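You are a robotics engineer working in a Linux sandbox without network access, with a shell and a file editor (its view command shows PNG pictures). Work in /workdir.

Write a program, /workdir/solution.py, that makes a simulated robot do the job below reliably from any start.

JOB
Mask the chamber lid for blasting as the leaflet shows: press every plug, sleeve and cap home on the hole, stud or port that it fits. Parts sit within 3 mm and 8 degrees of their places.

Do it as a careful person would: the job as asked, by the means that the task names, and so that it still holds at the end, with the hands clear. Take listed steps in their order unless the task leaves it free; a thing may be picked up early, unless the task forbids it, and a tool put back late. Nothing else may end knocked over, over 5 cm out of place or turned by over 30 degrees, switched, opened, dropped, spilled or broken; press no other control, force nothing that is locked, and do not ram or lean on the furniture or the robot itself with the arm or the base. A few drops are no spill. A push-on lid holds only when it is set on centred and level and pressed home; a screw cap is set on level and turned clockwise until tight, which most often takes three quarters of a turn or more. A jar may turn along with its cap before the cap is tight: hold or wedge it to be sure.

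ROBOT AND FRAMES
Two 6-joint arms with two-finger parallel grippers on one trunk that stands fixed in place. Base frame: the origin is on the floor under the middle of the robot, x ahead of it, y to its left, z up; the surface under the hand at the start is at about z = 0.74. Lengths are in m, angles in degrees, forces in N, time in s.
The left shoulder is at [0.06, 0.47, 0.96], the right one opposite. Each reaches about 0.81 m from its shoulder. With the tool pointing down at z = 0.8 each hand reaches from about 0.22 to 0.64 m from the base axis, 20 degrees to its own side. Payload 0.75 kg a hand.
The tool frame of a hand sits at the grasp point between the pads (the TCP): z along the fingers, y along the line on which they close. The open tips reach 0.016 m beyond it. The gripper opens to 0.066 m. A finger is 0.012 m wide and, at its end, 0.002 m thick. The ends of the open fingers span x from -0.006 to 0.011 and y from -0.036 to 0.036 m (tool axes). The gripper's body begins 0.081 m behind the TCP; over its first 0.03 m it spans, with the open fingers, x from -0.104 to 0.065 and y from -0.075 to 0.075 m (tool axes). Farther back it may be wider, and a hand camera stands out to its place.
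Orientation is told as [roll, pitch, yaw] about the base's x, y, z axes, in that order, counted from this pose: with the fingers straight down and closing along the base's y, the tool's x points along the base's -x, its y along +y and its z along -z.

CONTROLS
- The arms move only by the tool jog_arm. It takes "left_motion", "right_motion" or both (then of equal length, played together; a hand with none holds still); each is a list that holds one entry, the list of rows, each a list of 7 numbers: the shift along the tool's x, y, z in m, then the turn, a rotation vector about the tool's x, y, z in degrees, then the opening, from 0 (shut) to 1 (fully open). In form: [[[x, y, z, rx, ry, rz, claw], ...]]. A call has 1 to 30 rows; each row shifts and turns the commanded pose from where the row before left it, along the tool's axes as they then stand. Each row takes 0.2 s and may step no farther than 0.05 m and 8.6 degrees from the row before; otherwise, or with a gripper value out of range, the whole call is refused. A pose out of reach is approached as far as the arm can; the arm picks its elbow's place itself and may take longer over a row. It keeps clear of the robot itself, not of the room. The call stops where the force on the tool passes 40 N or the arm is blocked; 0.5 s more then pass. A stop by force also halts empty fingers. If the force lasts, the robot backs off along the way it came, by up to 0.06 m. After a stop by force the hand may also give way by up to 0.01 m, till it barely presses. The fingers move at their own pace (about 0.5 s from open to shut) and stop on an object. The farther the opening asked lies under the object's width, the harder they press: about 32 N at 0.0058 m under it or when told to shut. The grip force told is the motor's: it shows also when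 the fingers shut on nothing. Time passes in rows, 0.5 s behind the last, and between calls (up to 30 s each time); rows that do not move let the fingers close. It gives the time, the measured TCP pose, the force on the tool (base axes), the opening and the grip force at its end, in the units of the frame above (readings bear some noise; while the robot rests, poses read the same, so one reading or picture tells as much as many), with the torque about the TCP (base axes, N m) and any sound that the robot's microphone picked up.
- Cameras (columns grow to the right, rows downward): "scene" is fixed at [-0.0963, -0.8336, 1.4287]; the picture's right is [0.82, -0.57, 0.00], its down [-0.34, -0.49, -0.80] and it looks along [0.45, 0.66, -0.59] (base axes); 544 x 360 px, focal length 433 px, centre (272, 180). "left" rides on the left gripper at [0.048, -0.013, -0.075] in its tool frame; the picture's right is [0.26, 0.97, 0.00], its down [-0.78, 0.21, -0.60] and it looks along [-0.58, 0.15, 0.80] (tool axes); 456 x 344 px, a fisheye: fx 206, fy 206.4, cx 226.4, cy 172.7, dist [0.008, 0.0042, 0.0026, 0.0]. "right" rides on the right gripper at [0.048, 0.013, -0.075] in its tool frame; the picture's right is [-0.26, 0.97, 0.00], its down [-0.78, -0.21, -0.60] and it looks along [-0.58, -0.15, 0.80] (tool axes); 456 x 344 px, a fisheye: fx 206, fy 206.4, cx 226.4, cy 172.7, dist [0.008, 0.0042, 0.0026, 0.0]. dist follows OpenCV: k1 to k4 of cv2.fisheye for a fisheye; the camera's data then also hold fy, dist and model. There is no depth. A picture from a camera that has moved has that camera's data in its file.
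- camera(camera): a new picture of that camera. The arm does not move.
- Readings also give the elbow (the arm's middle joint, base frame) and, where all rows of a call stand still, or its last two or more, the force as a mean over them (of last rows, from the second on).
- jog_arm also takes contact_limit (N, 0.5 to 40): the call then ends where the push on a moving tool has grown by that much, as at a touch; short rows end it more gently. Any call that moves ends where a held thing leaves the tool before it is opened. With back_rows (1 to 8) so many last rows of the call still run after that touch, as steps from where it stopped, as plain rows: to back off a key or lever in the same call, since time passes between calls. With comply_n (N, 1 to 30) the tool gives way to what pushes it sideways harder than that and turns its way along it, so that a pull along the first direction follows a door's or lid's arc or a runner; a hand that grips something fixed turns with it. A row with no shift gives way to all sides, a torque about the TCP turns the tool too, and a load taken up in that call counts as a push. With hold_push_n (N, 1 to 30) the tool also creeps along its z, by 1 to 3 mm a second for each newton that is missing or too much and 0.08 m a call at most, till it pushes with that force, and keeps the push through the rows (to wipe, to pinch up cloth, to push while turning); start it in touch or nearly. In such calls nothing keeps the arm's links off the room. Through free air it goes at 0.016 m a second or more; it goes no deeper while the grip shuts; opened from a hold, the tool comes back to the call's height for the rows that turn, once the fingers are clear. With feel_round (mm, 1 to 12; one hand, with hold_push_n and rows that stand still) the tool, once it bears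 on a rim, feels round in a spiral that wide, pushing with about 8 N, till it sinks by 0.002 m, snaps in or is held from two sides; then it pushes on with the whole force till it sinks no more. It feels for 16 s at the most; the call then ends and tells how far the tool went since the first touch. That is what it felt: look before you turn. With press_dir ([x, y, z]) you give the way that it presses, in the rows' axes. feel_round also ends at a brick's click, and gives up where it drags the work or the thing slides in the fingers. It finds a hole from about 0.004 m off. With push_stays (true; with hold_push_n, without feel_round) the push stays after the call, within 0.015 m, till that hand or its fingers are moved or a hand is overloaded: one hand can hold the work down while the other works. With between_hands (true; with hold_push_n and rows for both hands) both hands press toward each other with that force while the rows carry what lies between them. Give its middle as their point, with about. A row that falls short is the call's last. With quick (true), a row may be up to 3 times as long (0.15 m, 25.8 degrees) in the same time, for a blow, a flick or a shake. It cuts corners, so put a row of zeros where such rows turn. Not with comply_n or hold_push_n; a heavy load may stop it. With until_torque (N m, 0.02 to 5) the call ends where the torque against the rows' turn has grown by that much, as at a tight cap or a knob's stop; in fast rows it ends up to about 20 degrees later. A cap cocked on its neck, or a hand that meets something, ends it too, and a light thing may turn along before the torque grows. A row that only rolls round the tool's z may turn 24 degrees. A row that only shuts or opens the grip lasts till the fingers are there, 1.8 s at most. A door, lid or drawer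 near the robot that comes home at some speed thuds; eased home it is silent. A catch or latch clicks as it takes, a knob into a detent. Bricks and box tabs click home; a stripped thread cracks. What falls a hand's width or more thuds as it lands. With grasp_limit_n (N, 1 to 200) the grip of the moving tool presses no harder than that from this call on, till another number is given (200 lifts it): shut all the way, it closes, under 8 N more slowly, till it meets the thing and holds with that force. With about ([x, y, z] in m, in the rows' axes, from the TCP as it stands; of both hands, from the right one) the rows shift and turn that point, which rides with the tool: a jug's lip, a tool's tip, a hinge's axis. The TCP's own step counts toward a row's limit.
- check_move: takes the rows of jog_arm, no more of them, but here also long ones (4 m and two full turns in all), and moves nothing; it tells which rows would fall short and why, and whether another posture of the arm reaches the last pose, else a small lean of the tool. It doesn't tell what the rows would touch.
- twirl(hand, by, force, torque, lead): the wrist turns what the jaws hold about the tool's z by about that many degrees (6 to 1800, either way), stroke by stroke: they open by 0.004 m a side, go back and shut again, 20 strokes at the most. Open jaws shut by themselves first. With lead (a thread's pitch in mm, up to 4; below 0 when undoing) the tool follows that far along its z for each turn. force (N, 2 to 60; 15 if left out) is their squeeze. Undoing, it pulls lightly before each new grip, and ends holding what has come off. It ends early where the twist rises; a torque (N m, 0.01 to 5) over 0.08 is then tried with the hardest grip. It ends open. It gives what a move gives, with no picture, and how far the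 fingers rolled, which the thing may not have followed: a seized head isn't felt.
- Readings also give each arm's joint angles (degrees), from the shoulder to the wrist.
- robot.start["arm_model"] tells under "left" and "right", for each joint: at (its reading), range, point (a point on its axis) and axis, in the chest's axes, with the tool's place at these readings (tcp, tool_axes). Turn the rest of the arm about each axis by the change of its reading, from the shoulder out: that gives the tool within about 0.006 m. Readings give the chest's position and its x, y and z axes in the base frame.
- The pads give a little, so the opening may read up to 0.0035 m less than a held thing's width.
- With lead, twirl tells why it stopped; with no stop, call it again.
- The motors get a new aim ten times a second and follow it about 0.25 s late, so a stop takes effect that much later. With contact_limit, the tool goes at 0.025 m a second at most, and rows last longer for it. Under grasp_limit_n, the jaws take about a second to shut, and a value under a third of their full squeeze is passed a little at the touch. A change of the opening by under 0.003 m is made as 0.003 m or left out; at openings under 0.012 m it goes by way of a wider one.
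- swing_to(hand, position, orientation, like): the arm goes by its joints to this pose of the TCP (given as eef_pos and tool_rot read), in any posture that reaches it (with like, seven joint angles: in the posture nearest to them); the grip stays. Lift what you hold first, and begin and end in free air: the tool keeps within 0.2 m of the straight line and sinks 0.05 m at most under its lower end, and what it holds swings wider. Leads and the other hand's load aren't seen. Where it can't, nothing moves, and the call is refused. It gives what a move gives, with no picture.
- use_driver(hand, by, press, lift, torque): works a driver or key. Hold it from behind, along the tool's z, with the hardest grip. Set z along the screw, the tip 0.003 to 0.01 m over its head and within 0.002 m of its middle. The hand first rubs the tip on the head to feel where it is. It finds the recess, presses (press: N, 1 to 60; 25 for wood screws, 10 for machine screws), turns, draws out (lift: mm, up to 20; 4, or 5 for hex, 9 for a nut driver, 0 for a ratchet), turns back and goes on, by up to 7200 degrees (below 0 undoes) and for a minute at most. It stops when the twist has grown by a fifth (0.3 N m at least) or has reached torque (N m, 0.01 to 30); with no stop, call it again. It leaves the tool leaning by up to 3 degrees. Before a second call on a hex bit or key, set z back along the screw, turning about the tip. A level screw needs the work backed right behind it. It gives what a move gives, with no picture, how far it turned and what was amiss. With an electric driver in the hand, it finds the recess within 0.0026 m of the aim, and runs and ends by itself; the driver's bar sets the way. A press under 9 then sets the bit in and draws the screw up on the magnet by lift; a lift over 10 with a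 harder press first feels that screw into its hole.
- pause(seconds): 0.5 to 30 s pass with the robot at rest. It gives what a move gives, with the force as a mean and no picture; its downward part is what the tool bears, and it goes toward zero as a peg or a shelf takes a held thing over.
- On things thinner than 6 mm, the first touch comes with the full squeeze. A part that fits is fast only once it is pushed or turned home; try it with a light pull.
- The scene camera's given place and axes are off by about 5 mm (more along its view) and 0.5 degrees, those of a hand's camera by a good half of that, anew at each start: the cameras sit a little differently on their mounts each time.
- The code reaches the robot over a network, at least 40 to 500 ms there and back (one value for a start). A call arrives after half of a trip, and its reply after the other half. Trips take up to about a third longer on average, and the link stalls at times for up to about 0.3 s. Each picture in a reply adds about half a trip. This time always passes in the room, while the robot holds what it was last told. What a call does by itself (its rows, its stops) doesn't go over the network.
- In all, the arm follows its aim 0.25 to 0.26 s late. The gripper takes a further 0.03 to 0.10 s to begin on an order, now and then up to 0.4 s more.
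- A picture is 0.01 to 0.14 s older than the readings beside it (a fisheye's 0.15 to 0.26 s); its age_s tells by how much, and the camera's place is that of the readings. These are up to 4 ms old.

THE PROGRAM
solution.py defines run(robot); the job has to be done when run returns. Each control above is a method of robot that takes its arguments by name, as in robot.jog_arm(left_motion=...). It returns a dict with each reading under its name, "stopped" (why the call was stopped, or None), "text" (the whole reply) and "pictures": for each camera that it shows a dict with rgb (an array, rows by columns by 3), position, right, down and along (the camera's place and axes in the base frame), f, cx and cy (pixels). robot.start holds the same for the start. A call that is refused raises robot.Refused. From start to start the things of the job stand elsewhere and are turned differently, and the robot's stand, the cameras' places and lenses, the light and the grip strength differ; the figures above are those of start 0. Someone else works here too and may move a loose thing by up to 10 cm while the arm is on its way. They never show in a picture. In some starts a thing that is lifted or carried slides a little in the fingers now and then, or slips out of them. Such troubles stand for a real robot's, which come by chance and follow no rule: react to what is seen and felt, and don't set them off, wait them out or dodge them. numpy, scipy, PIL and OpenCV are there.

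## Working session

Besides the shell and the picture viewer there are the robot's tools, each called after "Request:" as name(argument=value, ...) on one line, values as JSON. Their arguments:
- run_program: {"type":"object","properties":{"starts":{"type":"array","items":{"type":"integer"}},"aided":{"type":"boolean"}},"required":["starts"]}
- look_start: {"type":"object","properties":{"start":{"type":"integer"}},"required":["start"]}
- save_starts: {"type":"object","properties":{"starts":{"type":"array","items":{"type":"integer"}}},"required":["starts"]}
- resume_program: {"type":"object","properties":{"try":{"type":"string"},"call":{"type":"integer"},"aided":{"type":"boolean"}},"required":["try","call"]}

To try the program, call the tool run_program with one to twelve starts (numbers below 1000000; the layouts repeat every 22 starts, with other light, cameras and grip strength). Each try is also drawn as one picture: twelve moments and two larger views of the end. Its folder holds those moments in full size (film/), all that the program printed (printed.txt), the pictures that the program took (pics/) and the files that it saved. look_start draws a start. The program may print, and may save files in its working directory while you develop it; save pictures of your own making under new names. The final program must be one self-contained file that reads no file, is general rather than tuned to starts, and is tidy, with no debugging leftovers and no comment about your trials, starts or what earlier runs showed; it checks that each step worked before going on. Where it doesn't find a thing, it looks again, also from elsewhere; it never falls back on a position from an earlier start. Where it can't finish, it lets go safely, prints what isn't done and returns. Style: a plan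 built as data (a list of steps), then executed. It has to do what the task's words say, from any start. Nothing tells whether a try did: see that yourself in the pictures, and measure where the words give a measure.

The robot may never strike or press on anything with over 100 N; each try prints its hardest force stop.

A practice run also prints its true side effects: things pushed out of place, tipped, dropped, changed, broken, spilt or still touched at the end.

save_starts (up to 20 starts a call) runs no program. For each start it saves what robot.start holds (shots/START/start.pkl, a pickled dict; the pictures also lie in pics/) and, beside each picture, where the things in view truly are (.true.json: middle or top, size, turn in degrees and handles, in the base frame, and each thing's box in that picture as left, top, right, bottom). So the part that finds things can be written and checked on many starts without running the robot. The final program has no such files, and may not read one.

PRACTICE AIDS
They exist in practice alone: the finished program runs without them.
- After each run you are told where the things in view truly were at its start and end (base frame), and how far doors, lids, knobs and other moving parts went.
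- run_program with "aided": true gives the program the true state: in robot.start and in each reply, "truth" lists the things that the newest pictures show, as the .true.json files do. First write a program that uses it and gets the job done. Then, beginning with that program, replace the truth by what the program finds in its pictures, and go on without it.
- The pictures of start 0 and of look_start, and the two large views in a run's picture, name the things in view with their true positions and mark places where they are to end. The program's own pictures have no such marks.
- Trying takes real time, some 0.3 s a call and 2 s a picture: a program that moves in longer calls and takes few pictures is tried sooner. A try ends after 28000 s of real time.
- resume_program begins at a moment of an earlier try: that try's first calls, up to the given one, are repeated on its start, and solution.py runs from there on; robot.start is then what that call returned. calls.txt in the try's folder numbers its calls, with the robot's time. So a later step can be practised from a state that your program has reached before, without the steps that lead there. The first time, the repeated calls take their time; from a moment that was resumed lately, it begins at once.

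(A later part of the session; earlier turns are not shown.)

```bash
cd /workdir && wc -l src/*.py && cat mk.sh
```

```text
   144 src/10_geometry.py
   173 src/20_picture.py
   220 src/25_parts.py
   171 src/30_lid.py
   137 src/38_space.py
   255 src/40_arm.py
   261 src/45_world.py
   245 src/50_planner.py
   203 src/60_survey.py
   348 src/70_hands.py
   169 src/80_job.py
  2326 total
#!/bin/sh
cd /workdir; cat src/*.py exjob.py $1 > solution.py; python -c "import ast;ast.parse(open('solution.py').read())" && python -m pyflakes solution.py 2>/dev/null; wc -l solution.py
```

```bash
cd /workdir && cat src/40_arm.py
```

```text
# ---------------------------------------------------------------- moving an arm

FULL_OPENING = 0.066
JOINT_STIFFNESS = np.array([43.0, 365.0, 345.0, 60.0, 170.0, 20.0])
PRESS_STIFFNESS = np.array([60.0, 245.0, 245.0, 40.0, 100.0, 30.0])
JOINT_FRICTION = np.array([0.29, 0.14, 0.2, 0.1, 0.1, 0.3]) * DEG
LOAD_FRICTION = np.array([0.0, 0.51, 0.42, 0.2, 0.5, 0.0])
JOINT_LOW = np.array([-170, -98, 24, -165, 14, -168]) * DEG
JOINT_HIGH = np.array([170, 70.2, 165, 165, 121, 168]) * DEG
PARKED = np.array([0, -20, 110, 0, 90, 0]) * DEG
ROLL = np.eye(6)[5]
EASE = np.array([0.3, 0.2, 0.3, 0.7, 0.7, 0.0]) ** 2
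ROOMY = 16 * MM
GAZE = 16 * DEG
STAND_CORNER = np.array([0.13, 0.81])
HAND_BALLS = np.array([[0, -30, -70, 102], [0, 30, -70, 102], [-100, 0, -120, 70], [-40, -60, -120, 70],
                       [-40, 60, -120, 70], [0, 0, -200, 102], [0, 0, -20, 88]]) * MM


def clear_of_robot(side, q):
    """Whether the hand keeps the distance from the stand and from its own arm's foot that the robot asks for."""
    T = forward(side, q)
    balls = HAND_BALLS[:, :3] @ T[..., :3, :3].swapaxes(-1, -2) + T[..., None, :3, 3]
    stand = np.linalg.norm(np.maximum(balls[..., ::2] - STAND_CORNER, 0), axis=-1)
    foot = balls - SHOULDER[side]
    foot[..., 2] = np.maximum(foot[..., 2], 0)
    return (np.minimum(stand, np.linalg.norm(foot, axis=-1) - 0.065) > HAND_BALLS[:, 3] + 6 * MM).all(-1)


class Arm:
    """One arm. Its joints lag behind their aims by sag and friction, which every move allows for."""

    def __init__(self, robot, side, calibration):
        self.robot, self.side, self.calibration = robot, side, calibration
        self.claw = 1.0
        self.load = None
        self.snaps = 0
        self.learned = np.zeros((2, 6))
        self.note(robot.start)
        self.reset_aim()

    def note(self, reply):
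        """Takes the joint angles from a reply, refined by its finer reading of the tool's pose."""
        side = self.side
        turn = Rotation.from_euler("xyz", reply[f"{side}_tool_rot"], degrees=True).as_matrix()
        read = frame(turn, reply[f"{side}_eef_pos"]) @ TOOL_DOWN
        q = np.array(reply[f"{side}_joint angles"])[[0, 1, 3, 4, 5, 6]] * DEG * JOINT_SENSE[side]
        T = forward(side, q)
        miss = np.r_[read[:3, 3] - T[:3, 3], rotvec(read[:3, :3] @ T[:3, :3].T)]
        spread = np.r_[[0.12 * MM] * 3, [0.05 * DEG] * 3]
        J = jacobian(side, q) / spread[:, None]
        self.q = q + np.linalg.solve(J.T @ J + np.eye(6) / (0.04 * DEG) ** 2, J.T @ (miss / spread))
        self.opening = reply[f"{side}_opening"]
        self.force = np.array(reply[f"{side}_ft_force"])
        self.torques = jacobian(side, self.q).T @ np.r_[self.force, reply[f"{side}_moment"]]
        self.snaps += any("heard" in line and "snap" in line for line in reply["text"].splitlines())
        self.reply = reply

    @property
    def offsets(self):
        return self.calibration.offsets(self.side)

    @property
    def pose(self):
        return self.calibration.tool(self.side, self.q)

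    @property
    def parked(self):
        return abs(self.q - PARKED).max() < 5 * DEG

    def joints(self, T):
        """The joint readings at which the tool truly has these frames; NaN where it can't."""
        q = joints_for(self.side, T) - self.offsets
        allowed = ((q > JOINT_LOW) & (q < JOINT_HIGH)).all(-1) & clear_of_robot(self.side, q)
        return np.where(allowed[..., None], q, np.nan)

    def lag(self, q, ways):
        """Readings minus aims for joints that slide these ways (from -1 to 1)."""
        sag = gravity_torque(self.side, q) / JOINT_STIFFNESS
        learned = (self.learned[0] * (1 - ways) + self.learned[1] * (1 + ways)) / 2
        return sag - ways * (JOINT_FRICTION + LOAD_FRICTION * abs(sag)) + learned

    def reset_aim(self):
        """Gives the robot an absolute aim at the present place, so that the aim is known exactly."""
        self.aim = self.q - self.lag(self.q, np.zeros(6))
        T = forward(self.side, self.aim)
        like = np.insert(self.aim * JOINT_SENSE[self.side] / DEG, 2, 0.0)
        angles = Rotation.from_matrix((T @ TOOL_DOWN)[:3, :3]).as_euler("xyz", degrees=True)
        try:
            self.note(self.robot.swing_to(hand=self.side, position=T[:3, 3].tolist(), orientation=angles.tolist(),
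                                          like=like.tolist()))
        except self.robot.Refused:
            self.aim = self.q

    def play(self, aims, still=0, **options):
        """Leads the aim through these joint angles in rows that the robot accepts; tells whether it got through."""
        rows = []
        for aim in aims:
            count = 1
            while True:
                frames = forward(self.side, np.linspace(self.aim, aim, count + 1))
                steps = np.array([untwist(step) for step in inverse(frames[:-1]) @ frames[1:]])
                size = max(np.linalg.norm(steps[:, 3:], axis=1).max() / 0.045,
                           np.linalg.norm(steps[:, :3], axis=1).max() / (8.2 * DEG),
                           abs(aim - self.aim).max() / count / (12 * DEG))
                if size <= 1:
                    break
                count = int(count * size) + 1
            rows += [[*step[3:], *(step[:3] / DEG), self.claw] for step in steps]
            self.aim = aim
        rows += [[0] * 6 + [self.claw]] * still
        for first in range(0, len(rows), 30):
            part = [[float(value) for value in row] for row in rows[first:first + 30]]
            self.note(self.robot.jog_arm(**{f"{self.side}_motion": [part]}, **options))
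            if self.reply["stopped"] or "out of reach" in self.reply["text"]:
                self.reset_aim()
                return False
        return True

    def follow(self, path, still=0, free=True, beyond=0.0):
        """Moves through these joint readings, first taking up the joints' slack; in free air it learns the lag.

        The aims lie `beyond` those that would do in free air.
        """
        ways = [np.zeros(6)]
        for step in np.diff(np.vstack([self.q, path]), axis=0):
            ways.append(np.clip(ways[-1] + step / (0.15 * DEG), -1, 1))
        aims = [q - self.lag(q, way) for q, way in zip(path, ways[1:])]
        # The controller ignores tiny changes of its aim; a slight roll of the wrist makes it take them up.
        aims[-1:] = [aims[-1] + 1.2 * DEG * ROLL, aims[-1]]
        through = self.play(np.array([self.q - self.lag(self.q, 0.8 * ways[1]), *aims]) + beyond, still)
        if through and free:
            miss = np.clip(self.q - path[-1], -0.5 * DEG, 0.5 * DEG)
            self.learned += 0.45 * miss * [ways[-1] < -0.9, ways[-1] > 0.9]
            self.learned = np.clip(self.learned, -0.7 * DEG, 0.7 * DEG)
        return through

    def paths_to(self, goal):
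        """Paths to these joint readings: straight or arched, then by the joints alone, then drawn in."""
        start, end = (self.calibration.tool(self.side, q)[:3, 3] for q in (self.q, goal))
        for style, heights in (("line", (0, 0.02, 0.04, 0.07, 0.1, 0.14)), ("joints", (0, 0.04, 0.08, 0.15)),
                               ("drawn in", (0.1, 0.2, 0.3))):
            for height in heights:
                count = int(max(abs(goal - self.q).max() / (8 * DEG), (np.linalg.norm(end - start) + 2 * height) / 0.03))
                share = (1 - np.cos(np.linspace(0, np.pi, 2 * count + 5)))[1:, None] / 2
                arch = height * (4 * share * (1 - share)) ** 0.6
                path = self.q + share * (goal - self.q)
                if style == "line":
                    tools = self.calibration.tool(self.side, path)
                    tools[:, :3, 3] = start + share * (end - start) + arch * EZ
                    path = self.joints(tools)
                elif style == "joints":
                    path[:, 1:2] -= arch / 0.5
                else:
                    path[:, 1:3] += arch / 0.3 * (PARKED - path)[:, 1:3]
                smooth = abs(np.diff(np.vstack([self.q, path]), axis=0)).max() < 20 * DEG
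                if smooth and clear_of_robot(self.side, path[2:-2]).all():
                    yield path

    def room(self, space, q):
        opening, load = (self.opening, self.load.skin) if self.load else (self.claw * FULL_OPENING, None)
        return space.arm_gap(self.side, q + self.offsets, opening, ROOMY, load)

    def go(self, goal, space, still=0):
        """Travels to these joint readings by the first path that leaves room enough."""
        if not np.isfinite(goal).all():
            return False
        ends = self.room(space, np.array([self.q, goal]))
        best = (-np.inf, None)
        for path in self.paths_to(goal):
            spare = self.room(space, path).min() - ends.min()
            best = max(best, (spare, path), key=lambda item: item[0])
            if spare > -2 * MM:
                break
        if best[0] + ends.min() < min(ends.min() - 2 * MM, 3 * MM):
            return False
        return self.follow(best[1][1::2], still)

    def slide(self, T, free=True, still=0):
        """Moves the tool straight to a frame close by."""
        start = self.pose
        turn, shift = rotvec(start[:3, :3].T @ T[:3, :3]), T[:3, 3] - start[:3, 3]
        count = int(min(np.linalg.norm(shift) / (3 * MM), 5)) + 1
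        shares = np.sin(np.linspace(0, np.pi / 2, count + 1))[1:]
        frames = np.array([shifted(start @ frame(rot(share * turn)), share * shift) for share in shares])
        path = joints_for(self.side, frames) - self.offsets
        return bool(abs(path - self.q).max() < 50 * DEG) and self.follow(path, still, free)

    def settle(self, T, point, tolerance, tries=6):
        """Nudges the tool, mostly by the wrist, till a point on it lies as it would at T, within `tolerance`.

        `tolerance` is a matrix that takes a miss to a length of 1 at the limit.
        """
        for attempt in range(tries):
            miss = apply(T, point) - apply(self.pose, point)
            if np.linalg.norm(tolerance @ miss) < 1 + 0.15 * attempt:
                return True
            if np.linalg.norm(self.force) > 15:
                break
            if np.linalg.norm(miss) > 4 * MM:
                self.slide(T)
            else:
                J = tolerance @ jacobian(self.side, self.q + self.offsets, point)[:3] * DEG
                step = EASE * (J.T @ np.linalg.solve((J * EASE) @ J.T + 0.1 * np.eye(3), tolerance @ miss))
                self.follow([self.q + step * DEG])
        return np.linalg.norm(tolerance @ (apply(T, point) - apply(self.pose, point))) < 2.5

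    def bear(self, point, force, radius=0.0, centre=None):
        """Leads the aim so that the tool bears this force at a point, and no side load.

        With a radius, the point meanwhile spirals out that far from a centre and in again.
        """
        up, J = unit(force), jacobian(self.side, self.q + self.offsets, point)[:3]
        if not radius:
            aim = self.aim + 0.8 * (self.torques - J.T @ force) / PRESS_STIFFNESS
            return self.play([aim + DEG * ROLL, aim], 1)
        shift = np.zeros(3) if centre is None else centre - apply(self.pose, point)
        radii = radius * np.interp(np.arange(24), (0, 8, 16, 23), (0.2, 1, 1, 0))
        shifts = shift - (shift @ up) * up + radii[:, None] * np.tile(circle(1, 8), (3, 1)) @ turn_onto(EZ, up).T
        path = self.q + shifts @ np.linalg.solve((J * EASE) @ J.T, J * EASE)
        flutter = np.outer(np.r_[np.arange(24) % 2, 0, 0], 1.2 * DEG * ROLL)
        return self.follow(path, 1, False, flutter - J.T @ force / PRESS_STIFFNESS)

    def drag(self, tools, weight):
        """Takes the tool through these frames, bearing down with about this force on what it meets."""
        path = joints_for(self.side, tools) - self.offsets
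        beyond = -jacobian(self.side, self.q + self.offsets)[2] * weight / PRESS_STIFFNESS
        return self.follow(np.vstack([np.linspace(*pair, 3)[1:] for pair in zip(path, path[1:])]), 1, False, beyond)

    def relax(self):
        return self.play([self.q - self.lag(self.q, np.zeros(6))], 1)

    def set_jaws(self, opening):
        self.claw = float(np.clip(opening / FULL_OPENING, 0, 1))
        self.play([], 3)

    def look(self):
        picture = Picture(self.robot.camera(camera=self.side)["pictures"][self.side])
        picture.taken = self.side, self.q
        picture.pose = self.calibration.camera(*picture.taken)
        picture.hide(apply(self.pose, finger_skins(self.opening)))
        return picture

    def viewpoints(self, space, target, distance, tilts=(8, 22, 36, 50)):
        """Joint readings from which the camera sees a point, the ways from it to the camera, and their drawbacks."""
        azimuth, tilt, roll = (a.ravel() * DEG for a in np.meshgrid(np.arange(0, 360, 20), tilts, np.arange(0, 360, 30)))
        cameras = shifted(spun(EZ, azimuth) @ spun(EY, tilt) @ frame(rot(np.pi * EX), distance * EZ)
                          @ spun(EZ, roll) @ spun(EX, -GAZE), target)
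        tools = cameras @ inverse(CAMERA_MOUNT[self.side])
        q, eyes = self.joints(tools), cameras[:, :3, 3]
        good = np.flatnonzero(np.isfinite(q[:, 0]) & ~space.blocks(eyes, target + 0.06 * (eyes - target)))
        good = good[self.room(space, q[good]) > 0.8 * ROOMY]
        return q[good], unit(eyes[good] - target), strain(q[good]) + (1 + tools[good, 2, 2]) ** 2 * 4
```

```bash
cd /workdir && cat src/70_hands.py
```

```text
# ---------------------------------------------------------------- handling the parts

PADS = frame(None, [PAD_MIDDLE, 0, 11 * MM])
EMPTY = 3 * MM
WELL_IN = 3.2 * MM
# Pushes: a force, and the radius of the circles that the hand makes meanwhile.
FEELING = ((6, 0), (5, 1.5 * MM), (6, 2.5 * MM), (11, 1.2 * MM), (6, 3.5 * MM))
PUSHES_IN_GRIP = ((9, 0), (13, 0), (16, 0), (14, 1 * MM))
PUSHES_ON_TOP = ((10, 0), (16, 0), (21, 0), (25, 0), (28, 0), (22, 1 * MM), (30, 0), (33, 0))


@dataclass
class Load:
    """A part in the hand. `held` is its frame in the tool's, `stance` the tool's rotation when it took it."""
    part: Part
    held: np.ndarray
    stance: np.ndarray

    @property
    def skin(self):
        (x, y, z), (dx, dy, dz) = self.part.kind.middle, self.part.kind.half
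        return apply(self.held, skin(np.array([[z + s * dz, x - dx, x + dx, y - dy, y + dy] for s in (1, -1)])))


def releases(arm):
    """The openings at which an arm leaves its load, on the bench and at a seat."""
    return openings_for(arm.load.part.kind, inverse(arm.load.held), arm.opening + 1.2 * MM)


def depth_in(home, arm):
    """How far the load is in its seat, going by the arm's joints; at most 0 where it is too far aside for that."""
    kind = arm.load.part.kind
    x, y, z = apply(inverse(home) @ arm.pose @ arm.load.held, kind.tip) - kind.tip
    depth = kind.entry - z
    return depth if np.hypot(x, y) < 2.5 * MM + depth / 4 else min(depth, 0)


def lengthwise(up, across):
    """A tolerance for `Arm.settle` that is this tight across a direction, and three times as wide along it."""
    return (np.eye(3) - 0.7 * np.outer(up, up)) / across


def fit_held(picture, kind, tool, held):
    """Fits a part between the pads, near `held` or else wherever it may have slid; gives its frame in the tool's."""
    pads, guess = tool @ PADS, tool @ held
    fits = [fit_part([picture], kind, guess, spread_about(guess, pads, (2, 6, 2), (1.5, 0.4, 1.5)))]
    if fits[0][1] < 0.75:
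        poses = pads @ spun(EY, np.arange(-60, 61, 10) * DEG) @ inverse(pads) @ guess
        for (_, centre), pose in sorted(zip(cover(picture, kind, poses, 10 * MM), poses), key=lambda item: -item[0][0])[:3]:
            middle = apply(pose, kind.middle)
            slid = picture.pose[:3, 3] + picture.ray(centre) * picture.range_to(middle) - middle
            pose = shifted(pose, slid - (slid @ tool[:3, 1]) * tool[:3, 1])
            pose, share = fit_part([picture], kind, pose, spread_about(pose, pads, (4, 8, 4), (4, 0.6, 4)))
            fits.append((pose, share - 0.05))
    pose, share = max(fits, key=lambda fit: fit[1])
    return inverse(tool) @ pose, share


class Hands(Lookout):
    """Picks parts up, puts them down and presses them home. `setbacks` counts the troubles in the present step."""

    setbacks = 0

    def travel(self, arm, tool, without=None):
        if not arm.go(arm.joints(tool), self.world.space(without), still=1):
            raise Trouble("the hand did not get there")

    def rise(self, arm, up=EZ):
        """Lifts the hand clear of what it was at, if need be by the shoulder alone."""
        start = arm.pose
        arm.slide(hover_over(start, up), still=1)
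        for _ in range(3):
            if (arm.pose - start)[:3, 3] @ up > 0.7 * HOVER:
                return
            arm.follow([arm.q - 2.5 * DEG * np.eye(6)[1]], 1, False)
        raise Trouble("the hand does not come clear")

    def approach(self, arm, part, tool, opening, pictures):
        """Brings the hand, by sight, to this frame that is given for the part as it was last seen.

        The jaws come with at least the given opening, and a wider one where there is room for it.
        """
        world = self.world

        def gap(width):
            return world.space(part).arm_gap(arm.side, joints_for(arm.side, tool[None]), width, SNUG)[0]

        widths = np.minimum(opening + np.array([9, 6, 3, 0]) * MM, FULL_OPENING)
        opening = next((width for width in widths if gap(width) > gap(opening) - 0.2 * MM), opening)
        arm.claw = opening / FULL_OPENING
        self.travel(arm, hover_over(tool, EZ))
        for height in (15 * MM, 0):
            picture = arm.look()
            if height:
                world.read_lid(arm, picture)
                distance, part.distance = part.distance, 0.0
                world.read_parts(picture)
                part.distance = distance
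            if self.in_sight(part, picture):
                pictures = [*pictures, picture]
                change = self.refit(part, pictures)
                if np.linalg.norm(change[:3, :3] - np.eye(3)) > 0.35 or np.linalg.norm((change @ tool - tool)[:3, 3]) > 14 * MM:
                    raise Trouble(f"a {part.kind.name} has moved")
                tool = change @ tool
            if not np.isfinite(joints_for(arm.side, tool)).all() or gap(opening) < -4.5 * MM:
                raise Trouble(f"there is no room at a {part.kind.name}")
            through = arm.slide(shifted(tool, height * EZ), still=1)
            if not through or (arm.force[2] > 12 and (arm.pose - tool)[2, 3] > height + 4 * MM):
                raise Trouble(f"the hand did not get down to a {part.kind.name}")
            arm.settle(shifted(tool, height * EZ), PADS[:3, 3], lengthwise(EZ, 2.5 * MM) if height else np.eye(3) / MM)

    def take(self, part, side, tool, opening, pictures=()):
        """Picks a part up. `tool` is the tool's frame for that as the part was last seen."""
        world, arm = self.world, self.use(side)
        self.approach(arm, part, tool, opening, pictures)
        closed, up = arm.pose, part.pose[:3, 2] if part.hole else EZ
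        arm.set_jaws(0)
        if arm.opening < EMPTY:
            arm.set_jaws(opening)
            part.distance, part.hole = np.inf, None
            raise Trouble(f"the jaws missed a {part.kind.name}")
        if part.hole and part.hole.kind is part.kind:
            self.draw_out(arm, up)
        arm.load = Load(part, inverse(closed) @ part.pose, closed[:3, :3])
        world.parts = [other for other in world.parts if other is not part]
        part.hole, part.propped = None, False
        self.rise(arm, up)
        self.check_hold(arm)
        return arm

    def rake(self, part, side, tools):
        """Rakes a part along the bench with one fingertip, and looks where it has got to."""
        arm, before = self.use(side), part.middle
        arm.claw = 1.0
        self.travel(arm, hover_over(tools[0], EZ))
        self.world.read_lid(arm, arm.look())
        part.distance = np.inf
        arm.slide(shifted(tools[0], 6 * MM * EZ))
        if arm.slide(tools[0], False, 1):
            arm.drag(tools, 2.5)
        self.rise(arm)
        self.review(before + (tools[-1] - tools[0])[:3, 3] / 2)
        if any(np.linalg.norm(other.middle - before) < 5 * MM for other in self.world.loose(part.kind)):
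            raise Trouble(f"a {part.kind.name} did not budge")

    def draw_out(self, arm, up):
        """Eases a part that is stuck short of home out of its seat."""
        start, opening = arm.pose, arm.opening
        for force in (6, 11, 16, 19):
            arm.bear(PADS[:3, 3], -force * up, 1 * MM)
            if (arm.pose - start)[:3, 3] @ up > 8 * MM and arm.opening > EMPTY:
                return
        arm.relax()
        arm.set_jaws(opening + JAW_SLACK)
        raise Trouble("a part is stuck in its seat")

    def check_hold(self, arm):
        if arm.opening < EMPTY:
            raise Trouble(f"a {arm.load.part.kind.name} slipped out")

    def measure_load(self, arm):
        """Finds how the part sits between the pads, if need be over free mat, where it shows best."""
        load = arm.load
        for attempt in range(3):
            self.check_hold(arm)
            picture = arm.look()
            held, share = fit_held(picture, load.part.kind, arm.pose, load.held)
            behind = picture.on_level(picture.project(apply(arm.pose @ held, load.part.kind.middle)), BENCH_Z)
            if share > 0.75 - 0.07 * attempt and (attempt or Space(self.world.things()).distance(behind) > 0.025):
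                load.held = held
                return
            self.travel(arm, shifted(self.over_free_spot(arm, 3 * attempt), 0.05 * EZ))
        raise Trouble(f"a {load.part.kind.name} does not show well in the hand")

    def over_free_spot(self, arm, whim=0.0, tilts=(0,)):
        """A frame of the tool in which its load touches free mat, turned as it was taken but for one of the tilts.

        Tilts that lay the load low are preferred.
        """
        load, spots, tools, drawbacks = arm.load, self.world.free_spots(), [], []
        points = np.vstack([apply(load.held, load.part.kind.points), *finger_skins(releases(arm)[0])])
        for tilt in tilts:
            stance = frame(load.stance) @ spun(EY, tilt * DEG)
            middle = apply(stance @ load.held, load.part.kind.middle)
            foot = np.r_[middle[:2], apply(stance, points)[:, 2].min()]
            turned_round = spun(EZ, np.arange(0, 360, 10) * DEG) @ shifted(stance, -foot)
            tools += [shifted(turned_round, place) for place in spots]
            drawbacks += [(middle - foot)[2] / (1.5 * MM) + (tilt / 70) ** 2] * len(turned_round) * len(spots)
        tools = np.vstack(tools)
        q = arm.joints(tools)
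        good = np.flatnonzero((abs(arm.joints(shifted(tools, 0.05 * EZ)) - q).max(1) < 45 * DEG) & (tools[:, 2, 2] < -0.3))
        if not len(good):
            raise Trouble("no free spot is within reach")
        q = q[good]
        gap = Space(self.world.things()).arm_gap(arm.side, q + arm.offsets, releases(arm)[0], ROOMY)
        costs = np.array(drawbacks)[good] + strain(q) + 6 * (1 - gap / ROOMY) ** 2 + 0.3 * np.linalg.norm(q - arm.q, axis=1)
        return tools[good[np.argmin(costs + (whim + self.setbacks / 2) * self.chance.random(len(q)))]]

    def put_down(self, arm, tool, sure=True):
        """Sets the load on the bench with the tool in this frame."""
        part = arm.load.part
        self.travel(arm, hover_over(tool, EZ))
        arm.slide(shifted(tool, 5 * MM * EZ))
        arm.slide(shifted(tool, (-0.5 if sure else 1.5) * MM * EZ), False, 1)
        self.check_hold(arm)
        part.pose, part.distance = arm.pose @ arm.load.held, 0.3 if sure else np.inf
        part.pose[2, 3] -= apply(part.pose, part.kind.points)[:, 2].min() - BENCH_Z
        self.let_go(arm, releases(arm)[0])
        self.rise(arm)

    def put_aside(self, arm):
        """Lays the load down on free mat, and looks how it has come to lie."""
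        part = arm.load.part
        self.put_down(arm, self.over_free_spot(arm, tilts=(0, -55, 55, -75, 75)), sure=False)
        part.hollow = 0.0
        self.review(part.middle)

    def let_go(self, arm, opening):
        arm.relax()
        arm.set_jaws(opening)
        self.world.parts.append(arm.load.part)
        arm.load = None

    def placing(self, arm, station):
        """The part's frame in which the hand, holding it as it does, brings it best to this station."""
        grip = Grips(inverse(arm.load.held)[None], releases(arm)[None], np.zeros(1))
        costs, frames = station.holds(arm, self.world.space(), grip, lenient=True)
        if not np.isfinite(costs[0]):
            raise Trouble(f"the {station.kind.name} sits awkwardly in the hand")
        return frames[0]

    def line_up(self, arm, station):
        """Brings the load to just above a seat's mouth, by sight; gives the part's frame when it will be home.

        Gives None if the load seems to have slid far between the pads.
        """
        world, load, kind = self.world, arm.load, station.kind
        home = self.placing(arm, station)
        on_lid = inverse(world.lid) @ home
        self.travel(arm, hover_over(home @ inverse(load.held), station.up))
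        for height in (8 * MM, 2.5 * MM):
            self.check_hold(arm)
            picture = arm.look()
            if kind is not SLEEVE:
                held, share = fit_held(picture, kind, arm.pose, load.held)
                tips = np.array([apply(arm.pose @ T, kind.tip) for T in (held, load.held)])
                slid = np.linalg.norm(tips[0] - tips[1])
                if share > 0.6 and slid > 8 * MM:
                    return None
                if share > 0.6 and (slid > 5 * MM or np.ptp(picture.project(tips), axis=0).max() > 3):
                    load.held = held
            picture.hide([apply(arm.pose @ load.held, piece) for piece in kind.pieces])
            lid = world.read_lid(arm, picture)
            home = (world.lid if lid is None else lid) @ on_lid
            tool = shifted(home @ inverse(load.held), (kind.entry + height) * station.up)
            if not arm.slide(tool, still=1):
                raise Trouble(f"the hand did not get down to the {station.seat.name}")
        for higher in (0, 3 * MM):
            if arm.settle(shifted(tool, higher * station.up), apply(load.held, kind.tip), lengthwise(station.up, 0.5 * MM)):
                break
        return home

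    def enter(self, arm, home):
        """Lowers the load into or onto its seat, feeling round if need be; tells whether it found its way in."""
        load, up, snaps = arm.load, home[:3, 2], arm.snaps
        kind, tool = load.part.kind, home @ inverse(load.held)
        arm.slide(shifted(tool, (kind.entry - 5 * MM) * up), False, 1)
        for force, radius in FEELING:
            if arm.snaps == snaps and depth_in(home, arm) < WELL_IN:
                arm.bear(apply(load.held, kind.tip), force * up, radius, apply(home, kind.tip))
        if arm.snaps > snaps:
            return True
        if depth_in(home, arm) < kind.bite:
            stopped = arm.pose
            arm.slide(shifted(stopped, 7 * MM * up), False, 1)
            return (arm.pose - stopped)[:3, 3] @ up < 2.5 * MM
        if kind.round and depth_in(home, arm) < kind.entry - 4.5 * MM:
            arm.slide(tool, False, 1)
        return True

    def press(self, arm, point, home, pushes, snaps):
        """Pushes ever harder till a snap is heard beyond this count of them, or the point has passed its home."""
        for force, radius in pushes:
            passed = apply(inverse(home) @ arm.pose, point)[2] < -(2 + 0.08 * force) * MM
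            if arm.snaps > snaps or passed or not arm.bear(point, force * home[:3, 2], radius):
                break

    def insert(self, arm, station):
        """Stands the load in a seat and, if that is its own, presses it as hard as the grip allows."""
        load, seat, kind = arm.load, station.seat, station.kind
        for _ in range(3):
            home = self.line_up(arm, station)
            snaps = arm.snaps
            if home is not None and self.enter(arm, home):
                break
            self.rise(arm, station.up)
            self.travel(arm, shifted(self.over_free_spot(arm), 0.05 * EZ))
            self.measure_load(arm)
        else:
            raise Trouble(f"the {kind.name} does not go in at the {seat.name}")
        self.check_hold(arm)
        if seat.kind is kind:
            hold = kind.hold * EZ
            self.press(arm, apply(load.held, hold), home @ frame(None, hold), PUSHES_IN_GRIP, snaps)
        load.part.pose, load.part.hole = home, seat
        self.let_go(arm, releases(arm)[1])
        self.leave_seat(arm, load.part, snaps)

    def leave_seat(self, arm, part, snaps):
        """Lifts the hand off a seat; its part is home if by then a snap has been heard beyond this count of them."""
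        try:
            self.rise(arm, part.pose[:3, 2])
        finally:
            if arm.snaps > snaps and part.hole.kind is part.kind:
                part.hole.filled = True
                self.world.parts.remove(part)

    def thumb(self, part):
        """Presses a part that stands in its own seat home from above, with the shut fingertips."""
        world, seat, kind = self.world, part.hole, part.kind
        station, grips, options = Station(kind, world.lid @ seat.home, seat), thumbs_for(kind), []
        for side, arm in self.arms.items():
            costs, frames = station.holds(arm, world.space(part), grips, lenient=True)
            costs += grips.costs + part.failures * self.chance.random(len(costs)) + 0.8 * arm.parked
            options += zip(costs, itertools.repeat(side), grips.frames, frames)
        cost, side, grip, home = min(options, key=lambda option: option[0])
        if np.isinf(cost):
            raise Trouble(f"the {seat.name} can't be pressed on")
        arm, on_lid, point = self.use(side), inverse(world.lid) @ home, apply(inverse(grip), kind.top)
        arm.claw = 0.0
        self.travel(arm, hover_over(home @ grip, station.up))
        picture = arm.look()
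        self.check_standing(part, picture)
        picture.hide([apply(part.pose, piece) for piece in kind.proud.pieces])
        lid = world.read_lid(arm, picture)
        home = (world.lid if lid is None else lid) @ on_lid
        above = shifted(home @ grip, 11 * MM * station.up)
        arm.slide(above, still=1)
        arm.settle(above, point, lengthwise(station.up, 0.8 * MM))
        snaps, top = arm.snaps, home @ frame(None, kind.top)
        arm.slide(home @ grip, False, 1)
        self.press(arm, point, top, PUSHES_ON_TOP[:1], snaps)
        if apply(inverse(top) @ arm.pose, point)[2] < kind.entry - kind.bite + 1.5 * MM:
            self.press(arm, point, top, PUSHES_ON_TOP[1:], snaps)
        arm.relax()
        self.leave_seat(arm, part, snaps)
```

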